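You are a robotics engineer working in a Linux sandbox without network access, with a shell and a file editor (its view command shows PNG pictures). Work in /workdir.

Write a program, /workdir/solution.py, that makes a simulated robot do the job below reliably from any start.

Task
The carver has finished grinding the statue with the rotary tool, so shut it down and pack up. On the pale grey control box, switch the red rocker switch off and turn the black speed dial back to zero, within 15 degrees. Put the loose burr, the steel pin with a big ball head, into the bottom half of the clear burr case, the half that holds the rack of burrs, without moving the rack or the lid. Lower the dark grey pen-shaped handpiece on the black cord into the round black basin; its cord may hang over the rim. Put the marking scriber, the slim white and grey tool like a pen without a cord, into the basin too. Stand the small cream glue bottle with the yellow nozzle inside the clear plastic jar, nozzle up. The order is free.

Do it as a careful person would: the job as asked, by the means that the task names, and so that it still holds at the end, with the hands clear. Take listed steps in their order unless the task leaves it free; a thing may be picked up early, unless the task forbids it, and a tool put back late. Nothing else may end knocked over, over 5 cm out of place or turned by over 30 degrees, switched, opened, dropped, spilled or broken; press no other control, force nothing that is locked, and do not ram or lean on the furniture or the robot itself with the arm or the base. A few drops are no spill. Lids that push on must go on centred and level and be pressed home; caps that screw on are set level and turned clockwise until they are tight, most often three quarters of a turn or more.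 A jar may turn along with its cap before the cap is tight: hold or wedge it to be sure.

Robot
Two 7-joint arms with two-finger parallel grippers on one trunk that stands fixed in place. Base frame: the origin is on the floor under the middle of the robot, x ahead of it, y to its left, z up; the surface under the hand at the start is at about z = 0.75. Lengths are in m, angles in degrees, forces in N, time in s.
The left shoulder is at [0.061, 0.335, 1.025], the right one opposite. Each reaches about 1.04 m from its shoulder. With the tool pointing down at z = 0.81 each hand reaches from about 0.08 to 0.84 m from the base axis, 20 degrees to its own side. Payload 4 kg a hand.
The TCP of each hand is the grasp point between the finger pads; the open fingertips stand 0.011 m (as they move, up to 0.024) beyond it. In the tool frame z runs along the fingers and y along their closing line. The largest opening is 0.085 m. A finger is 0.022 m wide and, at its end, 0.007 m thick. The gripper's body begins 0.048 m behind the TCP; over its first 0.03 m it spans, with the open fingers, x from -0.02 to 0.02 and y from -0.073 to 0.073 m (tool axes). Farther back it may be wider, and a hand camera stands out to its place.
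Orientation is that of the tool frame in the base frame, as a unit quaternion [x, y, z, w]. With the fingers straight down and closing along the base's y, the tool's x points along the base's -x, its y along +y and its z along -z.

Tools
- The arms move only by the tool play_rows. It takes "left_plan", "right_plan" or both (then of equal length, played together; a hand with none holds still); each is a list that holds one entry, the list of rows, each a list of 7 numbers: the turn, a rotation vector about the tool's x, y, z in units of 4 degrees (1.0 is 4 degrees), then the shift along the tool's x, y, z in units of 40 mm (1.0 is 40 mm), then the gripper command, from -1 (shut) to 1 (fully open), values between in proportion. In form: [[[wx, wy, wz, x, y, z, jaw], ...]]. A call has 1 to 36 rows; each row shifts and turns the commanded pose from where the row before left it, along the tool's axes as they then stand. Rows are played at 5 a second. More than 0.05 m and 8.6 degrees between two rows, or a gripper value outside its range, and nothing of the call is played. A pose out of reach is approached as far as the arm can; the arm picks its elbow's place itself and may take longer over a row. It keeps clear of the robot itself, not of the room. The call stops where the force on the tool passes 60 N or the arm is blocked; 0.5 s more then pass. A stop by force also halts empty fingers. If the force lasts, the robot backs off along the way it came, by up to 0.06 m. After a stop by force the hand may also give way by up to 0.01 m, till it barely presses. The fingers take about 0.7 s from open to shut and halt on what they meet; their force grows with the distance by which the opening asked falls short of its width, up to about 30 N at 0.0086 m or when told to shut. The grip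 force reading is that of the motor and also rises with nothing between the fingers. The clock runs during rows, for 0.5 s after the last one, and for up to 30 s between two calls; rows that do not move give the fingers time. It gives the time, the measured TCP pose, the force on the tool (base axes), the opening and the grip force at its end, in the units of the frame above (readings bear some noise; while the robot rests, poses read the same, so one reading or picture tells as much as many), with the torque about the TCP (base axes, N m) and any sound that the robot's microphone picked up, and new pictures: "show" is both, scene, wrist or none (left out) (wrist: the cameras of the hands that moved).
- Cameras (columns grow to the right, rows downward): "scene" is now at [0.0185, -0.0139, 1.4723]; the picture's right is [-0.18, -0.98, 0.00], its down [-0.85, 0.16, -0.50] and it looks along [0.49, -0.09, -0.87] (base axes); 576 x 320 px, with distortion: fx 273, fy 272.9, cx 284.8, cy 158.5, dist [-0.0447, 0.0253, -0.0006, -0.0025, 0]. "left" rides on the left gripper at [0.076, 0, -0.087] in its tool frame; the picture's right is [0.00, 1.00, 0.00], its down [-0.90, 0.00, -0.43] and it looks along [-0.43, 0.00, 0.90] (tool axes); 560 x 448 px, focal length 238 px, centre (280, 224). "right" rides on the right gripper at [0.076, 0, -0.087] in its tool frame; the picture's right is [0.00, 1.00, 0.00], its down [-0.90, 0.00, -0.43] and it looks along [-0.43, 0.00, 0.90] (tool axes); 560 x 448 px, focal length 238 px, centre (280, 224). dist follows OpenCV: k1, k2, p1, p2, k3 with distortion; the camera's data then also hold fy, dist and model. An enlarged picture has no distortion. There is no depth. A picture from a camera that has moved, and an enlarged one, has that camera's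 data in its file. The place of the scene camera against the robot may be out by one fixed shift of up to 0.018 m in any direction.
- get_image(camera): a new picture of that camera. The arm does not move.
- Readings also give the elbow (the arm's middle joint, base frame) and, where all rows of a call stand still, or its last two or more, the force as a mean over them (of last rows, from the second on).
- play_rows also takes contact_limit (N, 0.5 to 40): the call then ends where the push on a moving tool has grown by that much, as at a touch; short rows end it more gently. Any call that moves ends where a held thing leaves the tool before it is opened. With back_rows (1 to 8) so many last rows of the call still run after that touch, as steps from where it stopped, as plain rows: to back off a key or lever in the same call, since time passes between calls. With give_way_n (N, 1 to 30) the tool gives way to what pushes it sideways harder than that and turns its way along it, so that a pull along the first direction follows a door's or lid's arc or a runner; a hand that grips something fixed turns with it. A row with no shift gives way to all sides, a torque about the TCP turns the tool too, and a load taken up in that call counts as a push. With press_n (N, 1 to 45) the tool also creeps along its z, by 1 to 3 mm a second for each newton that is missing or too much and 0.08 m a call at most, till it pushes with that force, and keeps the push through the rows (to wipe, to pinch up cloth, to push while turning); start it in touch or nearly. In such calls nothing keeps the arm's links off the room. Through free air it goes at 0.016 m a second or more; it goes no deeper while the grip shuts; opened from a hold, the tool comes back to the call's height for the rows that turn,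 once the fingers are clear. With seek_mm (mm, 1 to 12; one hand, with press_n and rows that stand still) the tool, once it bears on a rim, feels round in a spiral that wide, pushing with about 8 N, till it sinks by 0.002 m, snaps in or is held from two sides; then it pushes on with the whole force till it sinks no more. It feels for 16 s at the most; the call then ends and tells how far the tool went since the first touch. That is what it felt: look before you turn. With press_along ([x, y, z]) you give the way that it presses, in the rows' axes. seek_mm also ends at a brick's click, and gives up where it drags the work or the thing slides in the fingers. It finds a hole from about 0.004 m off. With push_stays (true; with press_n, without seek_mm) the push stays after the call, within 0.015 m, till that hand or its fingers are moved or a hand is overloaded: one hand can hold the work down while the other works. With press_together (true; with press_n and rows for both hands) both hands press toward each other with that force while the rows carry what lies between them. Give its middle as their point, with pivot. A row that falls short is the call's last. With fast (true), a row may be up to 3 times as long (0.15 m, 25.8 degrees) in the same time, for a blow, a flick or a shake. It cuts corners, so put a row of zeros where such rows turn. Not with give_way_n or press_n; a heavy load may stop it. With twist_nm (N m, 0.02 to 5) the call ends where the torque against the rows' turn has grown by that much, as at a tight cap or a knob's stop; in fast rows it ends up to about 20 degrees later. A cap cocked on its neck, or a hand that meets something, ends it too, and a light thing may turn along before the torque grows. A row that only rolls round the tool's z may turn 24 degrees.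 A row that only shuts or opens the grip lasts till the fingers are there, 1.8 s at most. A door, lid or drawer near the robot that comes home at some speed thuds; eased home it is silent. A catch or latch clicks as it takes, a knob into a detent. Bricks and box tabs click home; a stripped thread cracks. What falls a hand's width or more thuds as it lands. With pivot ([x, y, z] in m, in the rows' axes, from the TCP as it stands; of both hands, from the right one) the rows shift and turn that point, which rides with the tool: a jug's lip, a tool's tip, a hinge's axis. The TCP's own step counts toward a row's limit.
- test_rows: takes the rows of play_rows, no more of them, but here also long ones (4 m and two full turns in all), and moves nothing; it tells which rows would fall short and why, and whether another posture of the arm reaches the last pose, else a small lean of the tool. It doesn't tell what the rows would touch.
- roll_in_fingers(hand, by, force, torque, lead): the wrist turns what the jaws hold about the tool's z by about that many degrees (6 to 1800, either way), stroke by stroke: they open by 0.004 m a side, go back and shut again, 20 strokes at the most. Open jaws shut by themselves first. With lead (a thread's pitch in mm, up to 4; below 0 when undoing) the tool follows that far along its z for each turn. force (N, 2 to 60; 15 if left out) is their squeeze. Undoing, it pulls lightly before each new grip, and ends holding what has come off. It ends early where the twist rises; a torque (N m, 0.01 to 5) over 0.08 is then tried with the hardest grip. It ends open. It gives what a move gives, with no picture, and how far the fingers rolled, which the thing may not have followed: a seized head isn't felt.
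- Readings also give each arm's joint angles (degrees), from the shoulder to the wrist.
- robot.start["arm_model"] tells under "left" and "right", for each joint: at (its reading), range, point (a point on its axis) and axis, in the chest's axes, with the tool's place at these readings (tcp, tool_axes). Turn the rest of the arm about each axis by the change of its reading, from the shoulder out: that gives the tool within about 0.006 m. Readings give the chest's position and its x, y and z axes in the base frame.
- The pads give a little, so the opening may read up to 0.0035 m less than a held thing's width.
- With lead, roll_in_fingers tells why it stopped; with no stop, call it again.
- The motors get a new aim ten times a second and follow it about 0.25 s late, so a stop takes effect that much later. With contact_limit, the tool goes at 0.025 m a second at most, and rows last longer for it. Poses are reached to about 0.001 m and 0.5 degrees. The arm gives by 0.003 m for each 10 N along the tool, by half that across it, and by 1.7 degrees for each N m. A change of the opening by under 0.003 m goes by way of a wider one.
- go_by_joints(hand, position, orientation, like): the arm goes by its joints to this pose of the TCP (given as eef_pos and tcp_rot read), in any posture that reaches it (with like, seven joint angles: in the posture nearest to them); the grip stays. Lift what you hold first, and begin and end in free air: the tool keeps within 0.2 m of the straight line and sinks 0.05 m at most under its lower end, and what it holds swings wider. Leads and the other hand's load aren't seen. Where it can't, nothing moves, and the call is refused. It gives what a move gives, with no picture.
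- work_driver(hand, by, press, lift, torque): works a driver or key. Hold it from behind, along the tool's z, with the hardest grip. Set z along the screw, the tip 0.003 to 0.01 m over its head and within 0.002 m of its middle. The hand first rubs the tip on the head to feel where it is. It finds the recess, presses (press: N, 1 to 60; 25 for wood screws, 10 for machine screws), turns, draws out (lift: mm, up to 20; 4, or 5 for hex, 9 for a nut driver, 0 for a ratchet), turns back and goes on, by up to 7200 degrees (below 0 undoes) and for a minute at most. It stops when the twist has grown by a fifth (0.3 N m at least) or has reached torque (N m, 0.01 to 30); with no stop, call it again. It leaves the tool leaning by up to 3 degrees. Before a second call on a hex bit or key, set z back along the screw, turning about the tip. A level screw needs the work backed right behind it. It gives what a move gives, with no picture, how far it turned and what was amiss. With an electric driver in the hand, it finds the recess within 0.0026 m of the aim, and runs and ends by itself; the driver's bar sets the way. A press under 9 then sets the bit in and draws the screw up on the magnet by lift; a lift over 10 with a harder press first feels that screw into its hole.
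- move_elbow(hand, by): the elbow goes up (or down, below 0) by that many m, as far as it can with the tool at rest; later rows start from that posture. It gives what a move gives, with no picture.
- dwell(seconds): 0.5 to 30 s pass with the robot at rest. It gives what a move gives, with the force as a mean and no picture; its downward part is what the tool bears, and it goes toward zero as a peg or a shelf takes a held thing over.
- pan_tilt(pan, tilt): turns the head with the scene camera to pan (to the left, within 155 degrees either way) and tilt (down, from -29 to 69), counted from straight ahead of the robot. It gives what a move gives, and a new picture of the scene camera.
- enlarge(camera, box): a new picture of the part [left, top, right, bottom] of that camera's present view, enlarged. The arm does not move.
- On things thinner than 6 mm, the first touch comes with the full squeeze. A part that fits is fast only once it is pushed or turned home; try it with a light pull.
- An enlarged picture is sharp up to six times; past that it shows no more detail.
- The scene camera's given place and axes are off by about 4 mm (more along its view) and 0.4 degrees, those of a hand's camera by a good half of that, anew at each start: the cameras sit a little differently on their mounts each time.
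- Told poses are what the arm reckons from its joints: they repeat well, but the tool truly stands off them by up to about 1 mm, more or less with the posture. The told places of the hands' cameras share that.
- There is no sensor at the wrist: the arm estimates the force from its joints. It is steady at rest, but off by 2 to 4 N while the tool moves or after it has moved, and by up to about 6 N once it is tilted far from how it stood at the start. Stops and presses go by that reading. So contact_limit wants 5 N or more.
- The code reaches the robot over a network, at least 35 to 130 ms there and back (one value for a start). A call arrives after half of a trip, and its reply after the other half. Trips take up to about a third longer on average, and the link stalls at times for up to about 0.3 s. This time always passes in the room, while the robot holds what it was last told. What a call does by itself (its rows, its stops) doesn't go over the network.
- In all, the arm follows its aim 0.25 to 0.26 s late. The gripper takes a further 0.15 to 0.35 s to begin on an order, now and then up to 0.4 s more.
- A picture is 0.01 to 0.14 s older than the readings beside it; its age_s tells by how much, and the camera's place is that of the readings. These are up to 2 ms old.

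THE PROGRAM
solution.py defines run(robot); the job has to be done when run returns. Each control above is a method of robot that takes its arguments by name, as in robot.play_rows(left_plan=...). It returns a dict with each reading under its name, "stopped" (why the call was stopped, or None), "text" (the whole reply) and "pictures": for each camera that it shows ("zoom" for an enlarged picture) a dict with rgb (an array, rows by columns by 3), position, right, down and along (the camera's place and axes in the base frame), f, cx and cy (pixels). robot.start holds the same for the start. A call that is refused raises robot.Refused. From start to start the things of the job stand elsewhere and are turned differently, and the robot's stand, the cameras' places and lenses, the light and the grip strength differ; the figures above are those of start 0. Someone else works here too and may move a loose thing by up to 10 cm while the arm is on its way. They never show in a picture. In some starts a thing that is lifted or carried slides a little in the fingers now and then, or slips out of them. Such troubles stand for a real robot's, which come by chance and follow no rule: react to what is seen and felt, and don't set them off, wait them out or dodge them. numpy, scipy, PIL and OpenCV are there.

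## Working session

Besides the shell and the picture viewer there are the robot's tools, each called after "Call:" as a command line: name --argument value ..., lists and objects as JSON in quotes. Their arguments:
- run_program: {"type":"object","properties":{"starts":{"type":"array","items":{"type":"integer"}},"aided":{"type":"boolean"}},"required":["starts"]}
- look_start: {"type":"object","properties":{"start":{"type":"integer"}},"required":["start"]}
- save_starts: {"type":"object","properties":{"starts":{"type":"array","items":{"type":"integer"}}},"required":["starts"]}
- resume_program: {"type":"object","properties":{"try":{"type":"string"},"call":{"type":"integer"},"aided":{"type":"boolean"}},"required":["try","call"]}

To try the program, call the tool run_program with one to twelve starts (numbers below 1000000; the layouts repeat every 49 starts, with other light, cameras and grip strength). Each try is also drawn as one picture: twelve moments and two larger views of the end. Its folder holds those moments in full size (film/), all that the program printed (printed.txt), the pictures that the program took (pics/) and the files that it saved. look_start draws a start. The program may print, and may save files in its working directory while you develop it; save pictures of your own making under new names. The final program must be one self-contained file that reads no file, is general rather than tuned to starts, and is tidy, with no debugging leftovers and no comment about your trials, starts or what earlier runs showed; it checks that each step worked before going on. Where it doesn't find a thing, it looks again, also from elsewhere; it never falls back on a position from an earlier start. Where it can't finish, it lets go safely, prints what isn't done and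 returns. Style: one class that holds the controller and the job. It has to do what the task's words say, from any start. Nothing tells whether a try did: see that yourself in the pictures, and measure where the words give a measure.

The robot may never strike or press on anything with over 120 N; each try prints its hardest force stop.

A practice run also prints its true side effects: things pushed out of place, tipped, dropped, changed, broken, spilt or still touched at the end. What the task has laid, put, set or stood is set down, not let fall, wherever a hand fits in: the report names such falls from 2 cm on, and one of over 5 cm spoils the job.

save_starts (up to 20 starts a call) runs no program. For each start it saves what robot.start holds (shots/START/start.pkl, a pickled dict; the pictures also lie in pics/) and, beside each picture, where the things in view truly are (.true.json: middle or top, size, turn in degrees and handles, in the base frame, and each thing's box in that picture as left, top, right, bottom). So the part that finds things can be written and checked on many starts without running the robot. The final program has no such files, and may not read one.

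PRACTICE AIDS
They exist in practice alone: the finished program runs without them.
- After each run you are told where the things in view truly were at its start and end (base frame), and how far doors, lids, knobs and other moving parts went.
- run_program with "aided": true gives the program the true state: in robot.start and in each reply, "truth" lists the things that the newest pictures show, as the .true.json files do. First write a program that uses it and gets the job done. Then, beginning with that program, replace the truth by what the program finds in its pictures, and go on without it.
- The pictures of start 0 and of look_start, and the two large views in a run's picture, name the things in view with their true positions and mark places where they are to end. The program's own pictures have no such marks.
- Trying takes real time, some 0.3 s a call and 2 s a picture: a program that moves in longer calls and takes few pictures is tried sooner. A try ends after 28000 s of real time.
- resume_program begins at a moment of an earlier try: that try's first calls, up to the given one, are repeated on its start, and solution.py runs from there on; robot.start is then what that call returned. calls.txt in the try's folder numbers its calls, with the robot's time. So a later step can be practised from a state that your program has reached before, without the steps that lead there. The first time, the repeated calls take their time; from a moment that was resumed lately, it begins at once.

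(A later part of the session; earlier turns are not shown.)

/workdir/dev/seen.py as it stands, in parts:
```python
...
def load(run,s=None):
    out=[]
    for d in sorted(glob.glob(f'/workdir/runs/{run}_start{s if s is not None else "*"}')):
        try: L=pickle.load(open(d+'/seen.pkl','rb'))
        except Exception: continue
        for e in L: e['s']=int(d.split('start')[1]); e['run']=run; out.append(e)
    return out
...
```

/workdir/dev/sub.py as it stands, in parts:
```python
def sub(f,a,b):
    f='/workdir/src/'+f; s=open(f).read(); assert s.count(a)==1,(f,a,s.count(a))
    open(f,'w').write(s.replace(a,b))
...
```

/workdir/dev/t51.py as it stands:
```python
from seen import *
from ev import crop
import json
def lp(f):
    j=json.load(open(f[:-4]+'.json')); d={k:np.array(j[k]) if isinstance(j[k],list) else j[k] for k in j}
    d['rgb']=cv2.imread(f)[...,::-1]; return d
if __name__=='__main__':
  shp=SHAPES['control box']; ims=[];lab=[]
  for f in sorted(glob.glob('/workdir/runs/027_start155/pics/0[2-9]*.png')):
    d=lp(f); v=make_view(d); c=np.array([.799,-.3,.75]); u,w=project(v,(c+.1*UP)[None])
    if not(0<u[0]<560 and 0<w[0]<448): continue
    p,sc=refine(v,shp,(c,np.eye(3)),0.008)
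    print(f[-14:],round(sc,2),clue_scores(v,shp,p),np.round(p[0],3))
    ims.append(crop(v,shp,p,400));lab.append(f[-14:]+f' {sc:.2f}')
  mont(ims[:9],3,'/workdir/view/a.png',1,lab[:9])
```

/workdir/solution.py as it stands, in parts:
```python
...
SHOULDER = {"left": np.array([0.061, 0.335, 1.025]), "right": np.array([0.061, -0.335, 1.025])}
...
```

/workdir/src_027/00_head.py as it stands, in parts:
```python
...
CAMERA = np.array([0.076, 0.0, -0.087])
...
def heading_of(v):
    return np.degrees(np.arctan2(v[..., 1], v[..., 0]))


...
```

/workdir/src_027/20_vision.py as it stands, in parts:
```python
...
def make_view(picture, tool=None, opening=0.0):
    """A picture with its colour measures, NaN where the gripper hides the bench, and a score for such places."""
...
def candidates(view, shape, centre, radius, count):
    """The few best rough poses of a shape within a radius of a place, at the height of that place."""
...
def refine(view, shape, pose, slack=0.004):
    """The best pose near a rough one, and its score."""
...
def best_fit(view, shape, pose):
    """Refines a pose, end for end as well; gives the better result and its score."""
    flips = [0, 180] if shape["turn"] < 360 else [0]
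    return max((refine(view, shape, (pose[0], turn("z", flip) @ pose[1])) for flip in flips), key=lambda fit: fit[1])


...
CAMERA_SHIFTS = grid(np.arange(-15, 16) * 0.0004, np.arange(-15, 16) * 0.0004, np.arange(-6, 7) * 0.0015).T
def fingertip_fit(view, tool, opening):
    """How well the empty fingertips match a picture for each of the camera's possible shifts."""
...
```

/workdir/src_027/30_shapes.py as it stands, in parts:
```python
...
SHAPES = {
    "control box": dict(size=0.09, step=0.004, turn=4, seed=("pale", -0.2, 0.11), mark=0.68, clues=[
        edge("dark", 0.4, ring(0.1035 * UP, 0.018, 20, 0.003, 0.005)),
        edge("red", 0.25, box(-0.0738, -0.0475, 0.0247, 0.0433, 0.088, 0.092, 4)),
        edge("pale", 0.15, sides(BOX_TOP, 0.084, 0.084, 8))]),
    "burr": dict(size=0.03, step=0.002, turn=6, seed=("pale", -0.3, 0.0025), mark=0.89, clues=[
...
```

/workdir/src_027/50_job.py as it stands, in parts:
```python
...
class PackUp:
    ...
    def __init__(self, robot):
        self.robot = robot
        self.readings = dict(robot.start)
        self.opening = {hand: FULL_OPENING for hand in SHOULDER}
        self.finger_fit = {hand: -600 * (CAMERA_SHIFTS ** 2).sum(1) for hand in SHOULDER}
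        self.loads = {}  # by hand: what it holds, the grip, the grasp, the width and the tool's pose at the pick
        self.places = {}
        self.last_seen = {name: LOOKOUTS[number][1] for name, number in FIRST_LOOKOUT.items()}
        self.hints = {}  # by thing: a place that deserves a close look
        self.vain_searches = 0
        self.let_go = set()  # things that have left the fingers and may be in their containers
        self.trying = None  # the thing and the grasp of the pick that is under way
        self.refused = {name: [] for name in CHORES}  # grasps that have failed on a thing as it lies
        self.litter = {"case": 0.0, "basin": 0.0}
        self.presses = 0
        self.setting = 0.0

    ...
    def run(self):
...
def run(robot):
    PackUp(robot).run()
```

View /workdir/view/a.png

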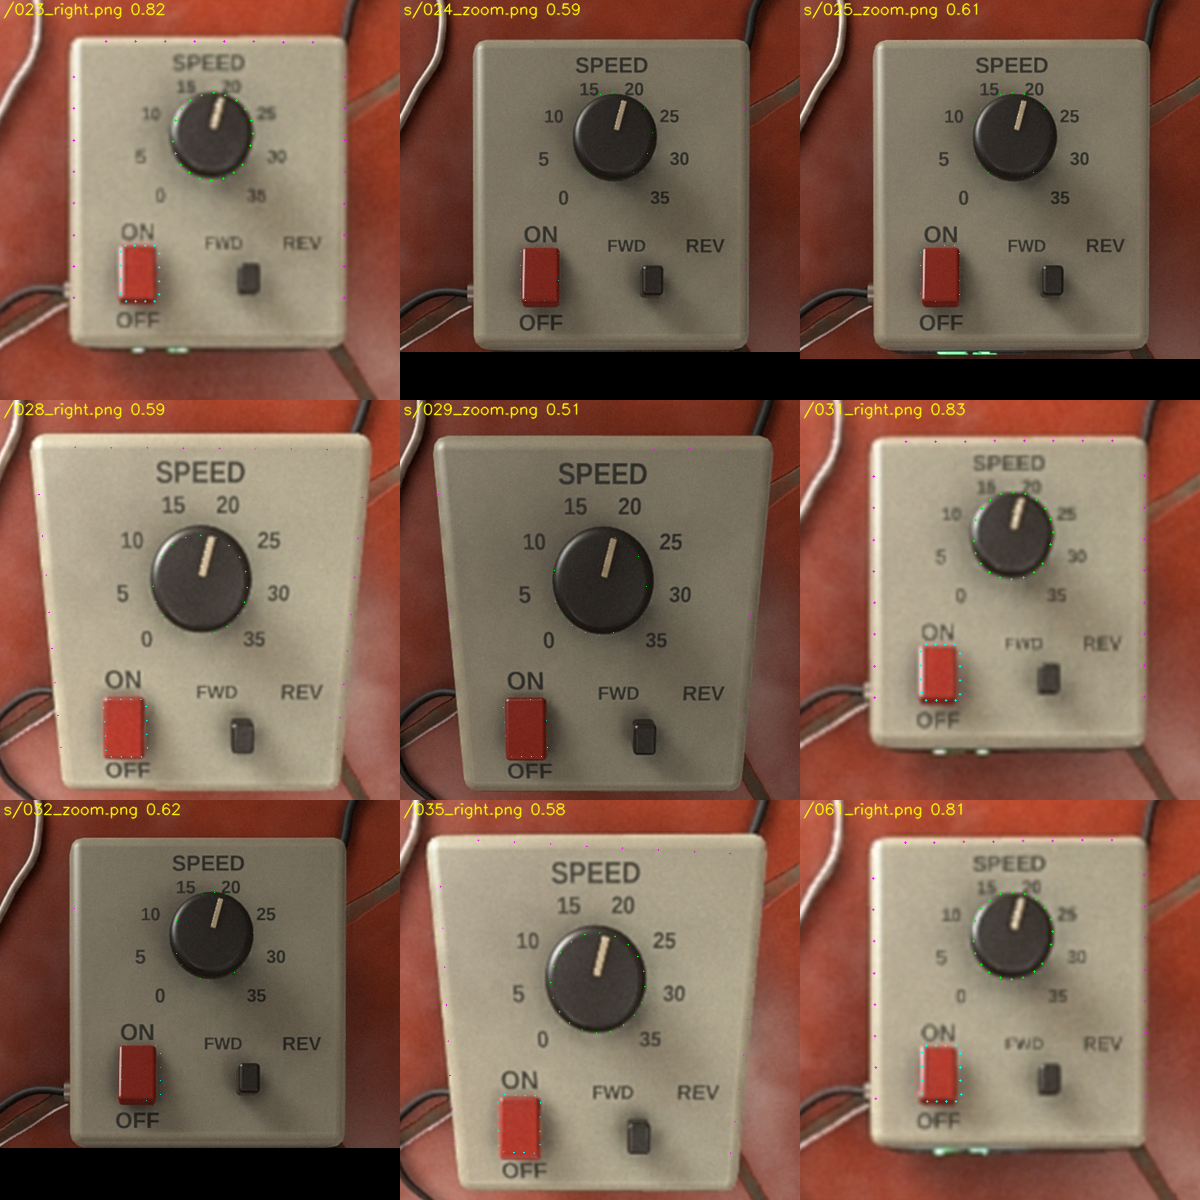

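```bash
cd /workdir/dev; cat > t52.py <<'E'
from t51 import *
shp=SHAPES['control box']; c=np.array([.799,-.3,.75])
for n in ['023_right','024_zoom','028_right','029_zoom','032_zoom','073_zoom','094_zoom']:
    d=lp(f'/workdir/runs/027_start155/pics/{n}.png'); out=[]
    for s in np.arange(-.004,.0161,.002):
        v=make_view({**d,'position':d['position']+s*d['along']}); out.append(round(refine(v,shp,(c,np.eye(3)),0.008)[1],2))
    print(n,round(d['position'][2],3),np.array(out))
fit=-600*(CAMERA_SHIFTS**2).sum(1)
for f in sorted(glob.glob('/workdir/runs/027_start155/pics/0[1-6]*_right.png')):
    d=lp(f); M=np.array([d['right'],d['down'],d['along']]).T
    Rc=np.array([[0,1,0],[-.9,0,-.43],[-.43,0,.9]]).T; Rc=Rc/np.linalg.norm(Rc,axis=0)
    R=M@np.linalg.inv(Rc); P=d['position']-R@CAMERA
    one=fingertip_fit(make_view(d),(P,R),.085); fit=fit+one
    print(f[-13:],CAMERA_SHIFTS[one.argmax()]*1000,round(one.max(),2),CAMERA_SHIFTS[fit.argmax()]*1000)
E
python t52.py; cd ..; grep -h "SPOT control box" runs/01[1-8]*/log.txt | grep -v NONE | sed 's/.*z\([01]\.[0-9]*\)[*]*\].*/\1/' | grep -E '^[01]' | sort | uniq -c | head -20 | tr '\n' ' '; for n in case basin jar handpiece scriber bottle; do echo; echo -n "$n: "; grep -h "SPOT $n" runs/01[1-8]*/log.txt | grep -v NONE | sed 's/.*z\([01]\.[0-9]*\)[*]*\].*/\1/' | grep -E '^[01]' | sort | uniq -c | head -10 | tr -s ' \n' ' '; done
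```

```text
023_right 1.142 [0.74 0.8  0.82 0.86 0.87 0.86 0.87 0.86 0.83 0.82 0.77]
024_zoom 1.142 [0.45 0.54 0.59 0.71 0.8  0.84 0.83 0.84 0.75 0.7  0.57]
028_right 1.03 [0.5  0.54 0.59 0.69 0.78 0.84 0.85 0.81 0.76 0.67 0.57]
029_zoom 1.03 [0.44 0.49 0.51 0.63 0.72 0.86 0.86 0.75 0.72 0.51 0.5 ]
032_zoom 1.142 [0.48 0.57 0.62 0.68 0.81 0.84 0.83 0.84 0.75 0.69 0.53]
073_zoom 1.081 [0.43 0.48 0.55 0.7  0.86 0.85 0.84 0.82 0.67 0.49 0.54]
094_zoom 1.081 [0.41 0.41 0.42 0.42 0.42 0.42 0.42 0.41 0.41 0.42 0.42]
017_right.png [ 2.4  0.8 -1.5] 0.0 [0. 0. 0.]
023_right.png [ 0.4 -1.6  4.5] 0.01 [0. 0. 0.]
028_right.png [ 0.4 -0.8  6. ] 0.0 [0. 0. 0.]
031_right.png [ 0.  -1.6  4.5] 0.01 [ 1.2 -1.2  3. ]
035_right.png [ 0.4 -0.4  6. ] 0.0 [-0.4 -1.2  3. ]
037_right.png [ 0.  -1.6  4.5] 0.0 [-0.4 -1.2  3. ]
040_right.png [-0.4 -1.2  3. ] 0.0 [-0.4 -1.2  3. ]
042_right.png [ 4.8  0.4 -7.5] 0.0 [-0.4 -1.2  3. ]
045_right.png [ 0.  -1.2  3. ] 0.01 [-0.4 -1.2  3. ]
061_right.png [ 1.2 -1.2  3. ] 0.01 [-0.4 -1.2  3. ]
065_right.png [ 0.4 -1.6  4.5] 0.0 [-0.4 -1.2  3. ]
      4 0.70       1 0.71       1 0.72       2 0.73       6 0.74       8 0.75      15 0.76      19 0.77      18 0.78      15 0.79       8 0.80      20 0.81      15 0.82      17 0.83      23 0.84      19 0.85      15 0.86      11 0.87      14 0.88      11 0.89 
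case:  2 0.71 1 0.73 2 0.74 7 0.76 2 0.77 4 0.78 8 0.79 6 0.80 8 0.81 8 0.82 
basin:  1 0.63 2 0.64 3 0.76 1 0.77 1 0.78 3 0.80 1 0.81 2 0.82 3 0.83 3 0.84 
jar:  1 0.64 1 0.67 1 0.70 1 0.76 1 0.77 1 0.79 1 0.82 2 0.83 1 0.84 8 0.85 
handpiece:  3 0.57 3 0.58 2 0.59 2 0.60 1 0.61 1 0.66 4 0.68 1 0.69 3 0.70 1 0.71 
scriber:  1 0.64 1 0.78 1 0.79 3 0.80 1 0.84 5 0.85 8 0.86 4 0.87 4 0.88 3 0.89 
bottle:  1 0.59 1 0.70 1 0.72 1 0.73 1 0.74 1 0.76 2 0.77 9 0.79 5 0.80 11 0.81 
```

```bash
cd /workdir/dev; cat > t53.py <<'E'
from t51 import *
from multiprocessing import Pool
shp=SHAPES['control box']
def toolof(d):
    M=np.array([d['right'],d['down'],d['along']]).T
    Rc=np.array([[0,1,0],[-.9,0,-.43],[-.43,0,.9]]).T; Rc=Rc/np.linalg.norm(Rc,axis=0)
    R=M@np.linalg.inv(Rc); return d['position']-R@CAMERA,R
def job(run):
    fs=sorted(glob.glob(run+'/pics/0[0-3]*.png')); rs=[f for f in fs if f.endswith('right.png')][1:3]
    fit=-600*(CAMERA_SHIFTS**2).sum(1); ones=[]
    for f in rs:
        d=lp(f); one=fingertip_fit(make_view(d),toolof(d),.085); fit=fit+one; ones.append((round(float(one.max()),3),np.round(CAMERA_SHIFTS[one.argmax()]*1000,1).tolist()))
    z=fs[fs.index(rs[1])+1]
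    v=make_view(lp(rs[1])); c=candidates(v,shp,np.array([.82,-.3,.75]),.1,1)
    if not c or 'zoom' not in z: return run[-12:],None
    d=lp(z); S=np.arange(-.012,.0161,.002)
    sc=np.array([refine(make_view({**d,'position':d['position']+s*d['along']}),shp,c[0],0.008)[1] for s in S])
    w=np.maximum(sc-.85*sc.max(),0)
    return run[-12:],round(float(w@S/w.sum()*1000),1),round(float(sc[6]),2),round(float(sc.max()),2),np.round(CAMERA_SHIFTS[fit.argmax()]*1000,1).tolist(),ones
if __name__=='__main__':
  with Pool(2) as p:
    for r in p.map(job,sorted(glob.glob('/workdir/runs/027_*')+glob.glob('/workdir/runs/019_*')+glob.glob('/workdir/runs/017_*'))): print(*r)
E
export OMP_NUM_THREADS=1 OPENBLAS_NUM_THREADS=1; time python t53.py
```

```text
017_start118 1.7 0.85 0.87 [0.0, -3.2, 0.0] [(0.002, [0.8, -0.4, -3.0]), (0.019, [-0.8, -4.0, 1.5])]
017_start119 -1.3 0.88 0.89 [1.2, -1.2, -3.0] [(0.002, [-0.8, 1.6, 1.5]), (0.073, [1.2, -1.2, -3.0])]
017_start120 2.9 0.79 0.81 [0.8, 0.0, 1.5] [(0.0, [3.6, -0.4, -9.0]), (0.033, [0.8, 0.0, 1.5])]
017_start121 -4.5 0.88 0.91 [-1.2, -2.4, -3.0] [(0.0, [6.0, 6.0, 6.0]), (0.113, [-1.2, -2.4, -3.0])]
017_start122 1.5 0.86 0.92 [-0.4, -1.6, -1.5] [(0.0, [2.0, 5.6, -4.5]), (0.084, [-0.4, -1.6, -1.5])]
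017_start123 0.8 0.85 0.86 [0.0, -1.2, 0.0] [(0.001, [2.4, -0.4, -9.0]), (0.048, [0.0, -1.2, 0.0])]
017_start124 3.4 0.84 0.87 [-0.4, 0.0, 1.5] [(0.0, [2.4, 0.4, -7.5]), (0.084, [-0.4, 0.0, 1.5])]
017_start125 -0.7 0.84 0.85 [1.2, 2.4, -1.5] [(0.0, [2.0, 1.2, -6.0]), (0.13, [1.2, 2.4, -1.5])]
017_start126 1.9 0.87 0.9 [1.6, 0.0, 3.0] [(0.001, [5.6, -0.8, -9.0]), (0.104, [1.6, 0.0, 3.0])]
017_start127 8.1 0.61 0.84 [1.6, -1.6, 6.0] [(0.002, [6.0, -0.4, -6.0]), (0.058, [1.6, -1.6, 6.0])]
019_start134 -2.3 0.82 0.85 [0.0, 0.4, -1.5] [(0.0, [1.2, 0.4, -7.5]), (0.116, [0.0, 0.4, -1.5])]
019_start135 8.4 0.63 0.9 [0.0, -0.8, 6.0] [(0.002, [4.8, -1.2, -7.5]), (0.062, [0.0, -0.8, 6.0])]
019_start136 4.5 0.85 0.9 [-0.8, 0.0, 1.5] [(0.003, [2.0, 0.4, -7.5]), (0.047, [-0.8, 0.0, 1.5])]
019_start137 3.1 0.77 0.86 [3.2, 0.8, 1.5] [(0.001, [6.0, 0.4, -7.5]), (0.089, [3.2, 0.8, 1.5])]
019_start138 -2.4 0.91 0.93 [-2.0, 0.8, -1.5] [(0.0, [5.2, 6.0, -4.5]), (0.155, [-2.0, 0.8, -1.5])]
019_start139 -0.0 0.87 0.87 [0.0, 0.0, -1.5] [(0.001, [2.0, 6.0, 4.5]), (0.054, [0.0, 0.0, -1.5])]
019_start140 3.9 0.78 0.84 [-1.2, -2.4, 1.5] [(0.0, [2.0, 2.0, 9.0]), (0.023, [-1.2, -2.4, 1.5])]
019_start141 4.4 0.77 0.86 [1.6, -2.0, 1.5] [(0.003, [5.2, -0.4, -9.0]), (0.061, [1.6, -2.0, 1.5])]
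019_start142 8.6 0.62 0.85 [0.0, -2.0, 7.5] [(0.002, [-4.0, -1.2, -4.5]), (0.041, [0.0, -2.0, 7.5])]
019_start143 4.4 0.79 0.9 [1.2, -2.8, 4.5] [(0.0, [2.8, 1.2, 9.0]), (0.049, [1.2, -2.8, 4.5])]
019_start144 -1.7 0.84 0.87 [-1.2, -0.8, -1.5] [(0.0, [4.4, 6.0, 0.0]), (0.05, [-1.2, -0.8, -1.5])]
019_start145 5.0 0.8 0.89 [1.6, 0.0, 4.5] [(0.0, [6.0, -0.8, -9.0]), (0.108, [1.6, 0.0, 4.5])]
027_start146 0.5 0.84 0.84 [2.0, -2.4, 0.0] [(0.002, [0.4, -0.4, -6.0]), (0.021, [2.0, -2.4, 0.0])]
027_start147 3.7 0.85 0.92 [2.0, -1.2, 3.0] [(0.001, [-0.8, 2.0, 9.0]), (0.149, [2.0, -1.2, 3.0])]
027_start148 3.0 0.8 0.82 [-0.4, -1.2, 3.0] [(0.002, [3.6, 0.4, -7.5]), (0.051, [0.0, -2.8, 3.0])]
027_start149 -2.7 0.93 0.94 [1.6, 0.0, -4.5] [(0.001, [5.2, 2.8, 9.0]), (0.06, [1.6, 0.0, -4.5])]
027_start150 0.9 0.83 0.85 [-0.4, -1.2, 0.0] [(0.0, [3.6, 5.6, -9.0]), (0.112, [-0.4, -1.2, 0.0])]
027_start151 -3.0 0.83 0.85 [3.6, -2.0, -4.5] [(0.003, [1.6, 0.4, -1.5]), (0.031, [3.6, -2.0, -4.5])]
027_start152 -2.0 0.86 0.87 [0.4, 0.0, -1.5] [(0.001, [3.6, 6.0, -9.0]), (0.114, [0.4, 0.0, -1.5])]
027_start153 4.0 0.84 0.91 [0.0, 0.0, 0.0] [(0.0, [3.6, -0.4, -6.0]), (0.004, [0.8, -2.8, 3.0])]
027_start154 2.0 0.92 0.92 [0.4, -1.6, 4.5] [(0.0, [5.2, 6.0, -4.5]), (0.064, [0.4, -1.6, 4.5])]
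027_start155 7.6 0.65 0.84 [0.0, 0.0, 0.0] [(0.001, [2.4, 0.8, -1.5]), (0.007, [0.4, -1.6, 4.5])]
027_start156 4.8 0.76 0.87 [0.8, 0.8, 4.5] [(0.0, [6.0, 5.6, -9.0]), (0.067, [0.8, 0.8, 4.5])]
027_start157 3.9 0.76 0.82 [-0.4, -1.2, 3.0] [(0.001, [-4.0, 0.0, -4.5]), (0.062, [-0.8, -1.6, 4.5])]
real	0m18.286s
user	0m25.434s
sys	0m1.401s
```

View /workdir/runs/027_start155/pics/023_right.png

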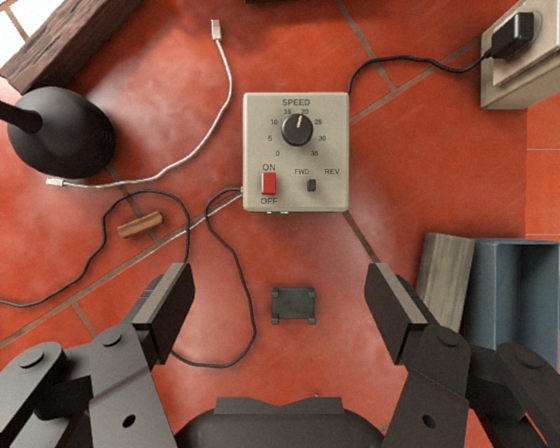

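```bash
cd /workdir/dev; export OMP_NUM_THREADS=1 OPENBLAS_NUM_THREADS=1; sed -i 's/fit=-600\*(CAMERA_SHIFTS\*\*2).sum(1)/fit=-CAMERA_SHIFTS**2@[600,600,120]/' t53.py; python t53.py | cut -c1-60; STEP=5 timeout 500 python ev.py "control box"
```

```text
017_start118 1.7 0.85 0.87 [-0.4, -3.2, 3.0] [(0.002, [0.8, 
017_start119 -1.3 0.88 0.89 [1.2, -1.2, -3.0] [(0.002, [-0.8
017_start120 2.9 0.79 0.81 [0.8, 0.0, 1.5] [(0.0, [3.6, -0.4
017_start121 -4.5 0.88 0.91 [-1.2, -2.4, -3.0] [(0.0, [6.0, 
017_start122 1.5 0.86 0.92 [-0.4, -1.6, -1.5] [(0.0, [2.0, 5
017_start123 0.8 0.85 0.86 [0.0, -1.2, 0.0] [(0.001, [2.4, -
017_start124 3.4 0.84 0.87 [-0.4, 0.0, 1.5] [(0.0, [2.4, 0.4
017_start125 -0.7 0.84 0.85 [1.2, 2.4, -1.5] [(0.0, [2.0, 1.
017_start126 1.9 0.87 0.9 [1.6, 0.0, 3.0] [(0.001, [5.6, -0.
017_start127 8.1 0.61 0.84 [1.6, -1.6, 6.0] [(0.002, [6.0, -
019_start134 -2.3 0.82 0.85 [0.0, 0.4, -1.5] [(0.0, [1.2, 0.
019_start135 8.4 0.63 0.9 [0.0, -0.8, 6.0] [(0.002, [4.8, -1
019_start136 4.5 0.85 0.9 [-0.8, 0.0, 1.5] [(0.003, [2.0, 0.
019_start137 3.1 0.77 0.86 [3.2, 0.8, 1.5] [(0.001, [6.0, 0.
019_start138 -2.4 0.91 0.93 [-2.0, 0.8, -1.5] [(0.0, [5.2, 6
019_start139 -0.0 0.87 0.87 [0.0, 0.0, -1.5] [(0.001, [2.0, 
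019_start140 3.9 0.78 0.84 [-1.2, -2.4, 1.5] [(0.0, [2.0, 2.
019_start141 4.4 0.77 0.86 [1.6, -2.0, 1.5] [(0.003, [5.2, -
019_start142 8.6 0.62 0.85 [0.0, -2.0, 7.5] [(0.002, [-4.0, 
019_start143 4.4 0.79 0.9 [1.2, -2.8, 4.5] [(0.0, [2.8, 1.2,
019_start144 -1.7 0.84 0.87 [-1.2, -0.8, -1.5] [(0.0, [4.4, 
019_start145 5.0 0.8 0.89 [1.6, 0.0, 4.5] [(0.0, [6.0, -0.8,
027_start146 0.5 0.84 0.84 [2.0, -2.4, 0.0] [(0.002, [0.4, -
027_start147 3.7 0.85 0.92 [2.0, -1.2, 3.0] [(0.001, [-0.8, 
027_start148 3.0 0.8 0.82 [-0.4, -1.2, 3.0] [(0.002, [3.6, 0
027_start149 -2.7 0.93 0.94 [1.6, 0.0, -4.5] [(0.001, [5.2, 
027_start150 0.9 0.83 0.85 [-0.4, -1.2, 0.0] [(0.0, [3.6, 5.
027_start151 -3.0 0.83 0.85 [3.6, -2.0, -4.5] [(0.003, [1.6,
027_start152 -2.0 0.86 0.87 [0.4, 0.0, -1.5] [(0.001, [3.6, 
027_start153 4.0 0.84 0.91 [0.0, 0.0, 0.0] [(0.0, [3.6, -0.4
027_start154 2.0 0.92 0.92 [0.4, -1.6, 4.5] [(0.0, [5.2, 6.0
027_start155 7.6 0.65 0.84 [0.4, -1.6, 4.5] [(0.001, [2.4, 0
027_start156 4.8 0.76 0.87 [0.8, 0.8, 4.5] [(0.0, [6.0, 5.6,
027_start157 3.9 0.76 0.82 [-0.8, -1.6, 4.5] [(0.001, [-4.0,
control box 62 pictures; true 0 [] median None | false [0.91 0.9  0.9  0.89 0.89 0.88 0.84 0.82]
  F58#18 0.91 [0.92 0.86 0.96]
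  F49#45 0.90 [0.88 0.88 0.93]
  F62#18 0.90 [0.89 0.86 0.94]
  F49#24 0.89 [0.92 0.79 0.95]
```

```bash
cd /workdir/dev; export OMP_NUM_THREADS=1 OPENBLAS_NUM_THREADS=1; cat > t54.py <<'E'
from seen import *
from multiprocessing import Pool
P,R=pickle.load(open('/tmp/ev2.pkl','rb'))
shp=SHAPES['control box']
def job(i):
    v=make_view(P[i][2],P[i][3],P[i][4])
    res=sorted([best_fit(v,shp,p) for p in candidates(v,shp,np.r_[v['position'][:2],.75],.32,5)],key=lambda r:-r[1])
    def true(p): return abs(heading_of(p[1][:,0]))<10 and min(abs(p[0][0]-x) for x in(.8,.85))<.012 and min(abs(p[0][1]-y) for y in(-.25,-.3,-.35))<.012
    return max([(round(float(sc),2),P[i][0],P[i][1],np.round(p[0],2).tolist()) for p,sc in res if not true(p)],default=(0,))
with Pool(2) as pool: S=pool.map(job,range(len(P)),4)
for s in sorted(S,reverse=True)[:8]: print(s)
E
time timeout 550 python t54.py
```

```text
(0.47, '013_start99', 27, [0.8, -0.3, 0.75])
(0.45, '025_start1103', 47, [0.79, -0.31, 0.75])
(0.45, '013_start101', 18, [0.84, -0.31, 0.75])
(0.43, '012_start87', 12, [0.38, 0.02, 0.75])
(0.42, '018_start128', 27, [0.79, -0.31, 0.75])
(0.42, '013_start101', 27, [0.84, -0.31, 0.75])
(0.42, '011_start53', 18, [0.79, -0.32, 0.75])
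(0.42, '011_start52', 18, [0.84, -0.31, 0.75])
real	2m2.676s
user	3m57.727s
sys	0m1.374s
```

```bash
cd /workdir/dev; python - <<'E'
from sub import *
sub('30_shapes.py','seed=("pale", -0.2, 0.11), mark=0.68','seed=("pale", -0.2, 0.11), mark=0.6')
sub('50_job.py','{hand: -600 * (CAMERA_SHIFTS ** 2).sum(1) for hand in SHOULDER}','{hand: -CAMERA_SHIFTS ** 2 @ [600, 600, 120] for hand in SHOULDER}')
E
cd ..; dev/build.sh; awk 'length>120' solution.py | wc -l; cp solution.py sol_028.py
```

```text
1310 lines
0
```

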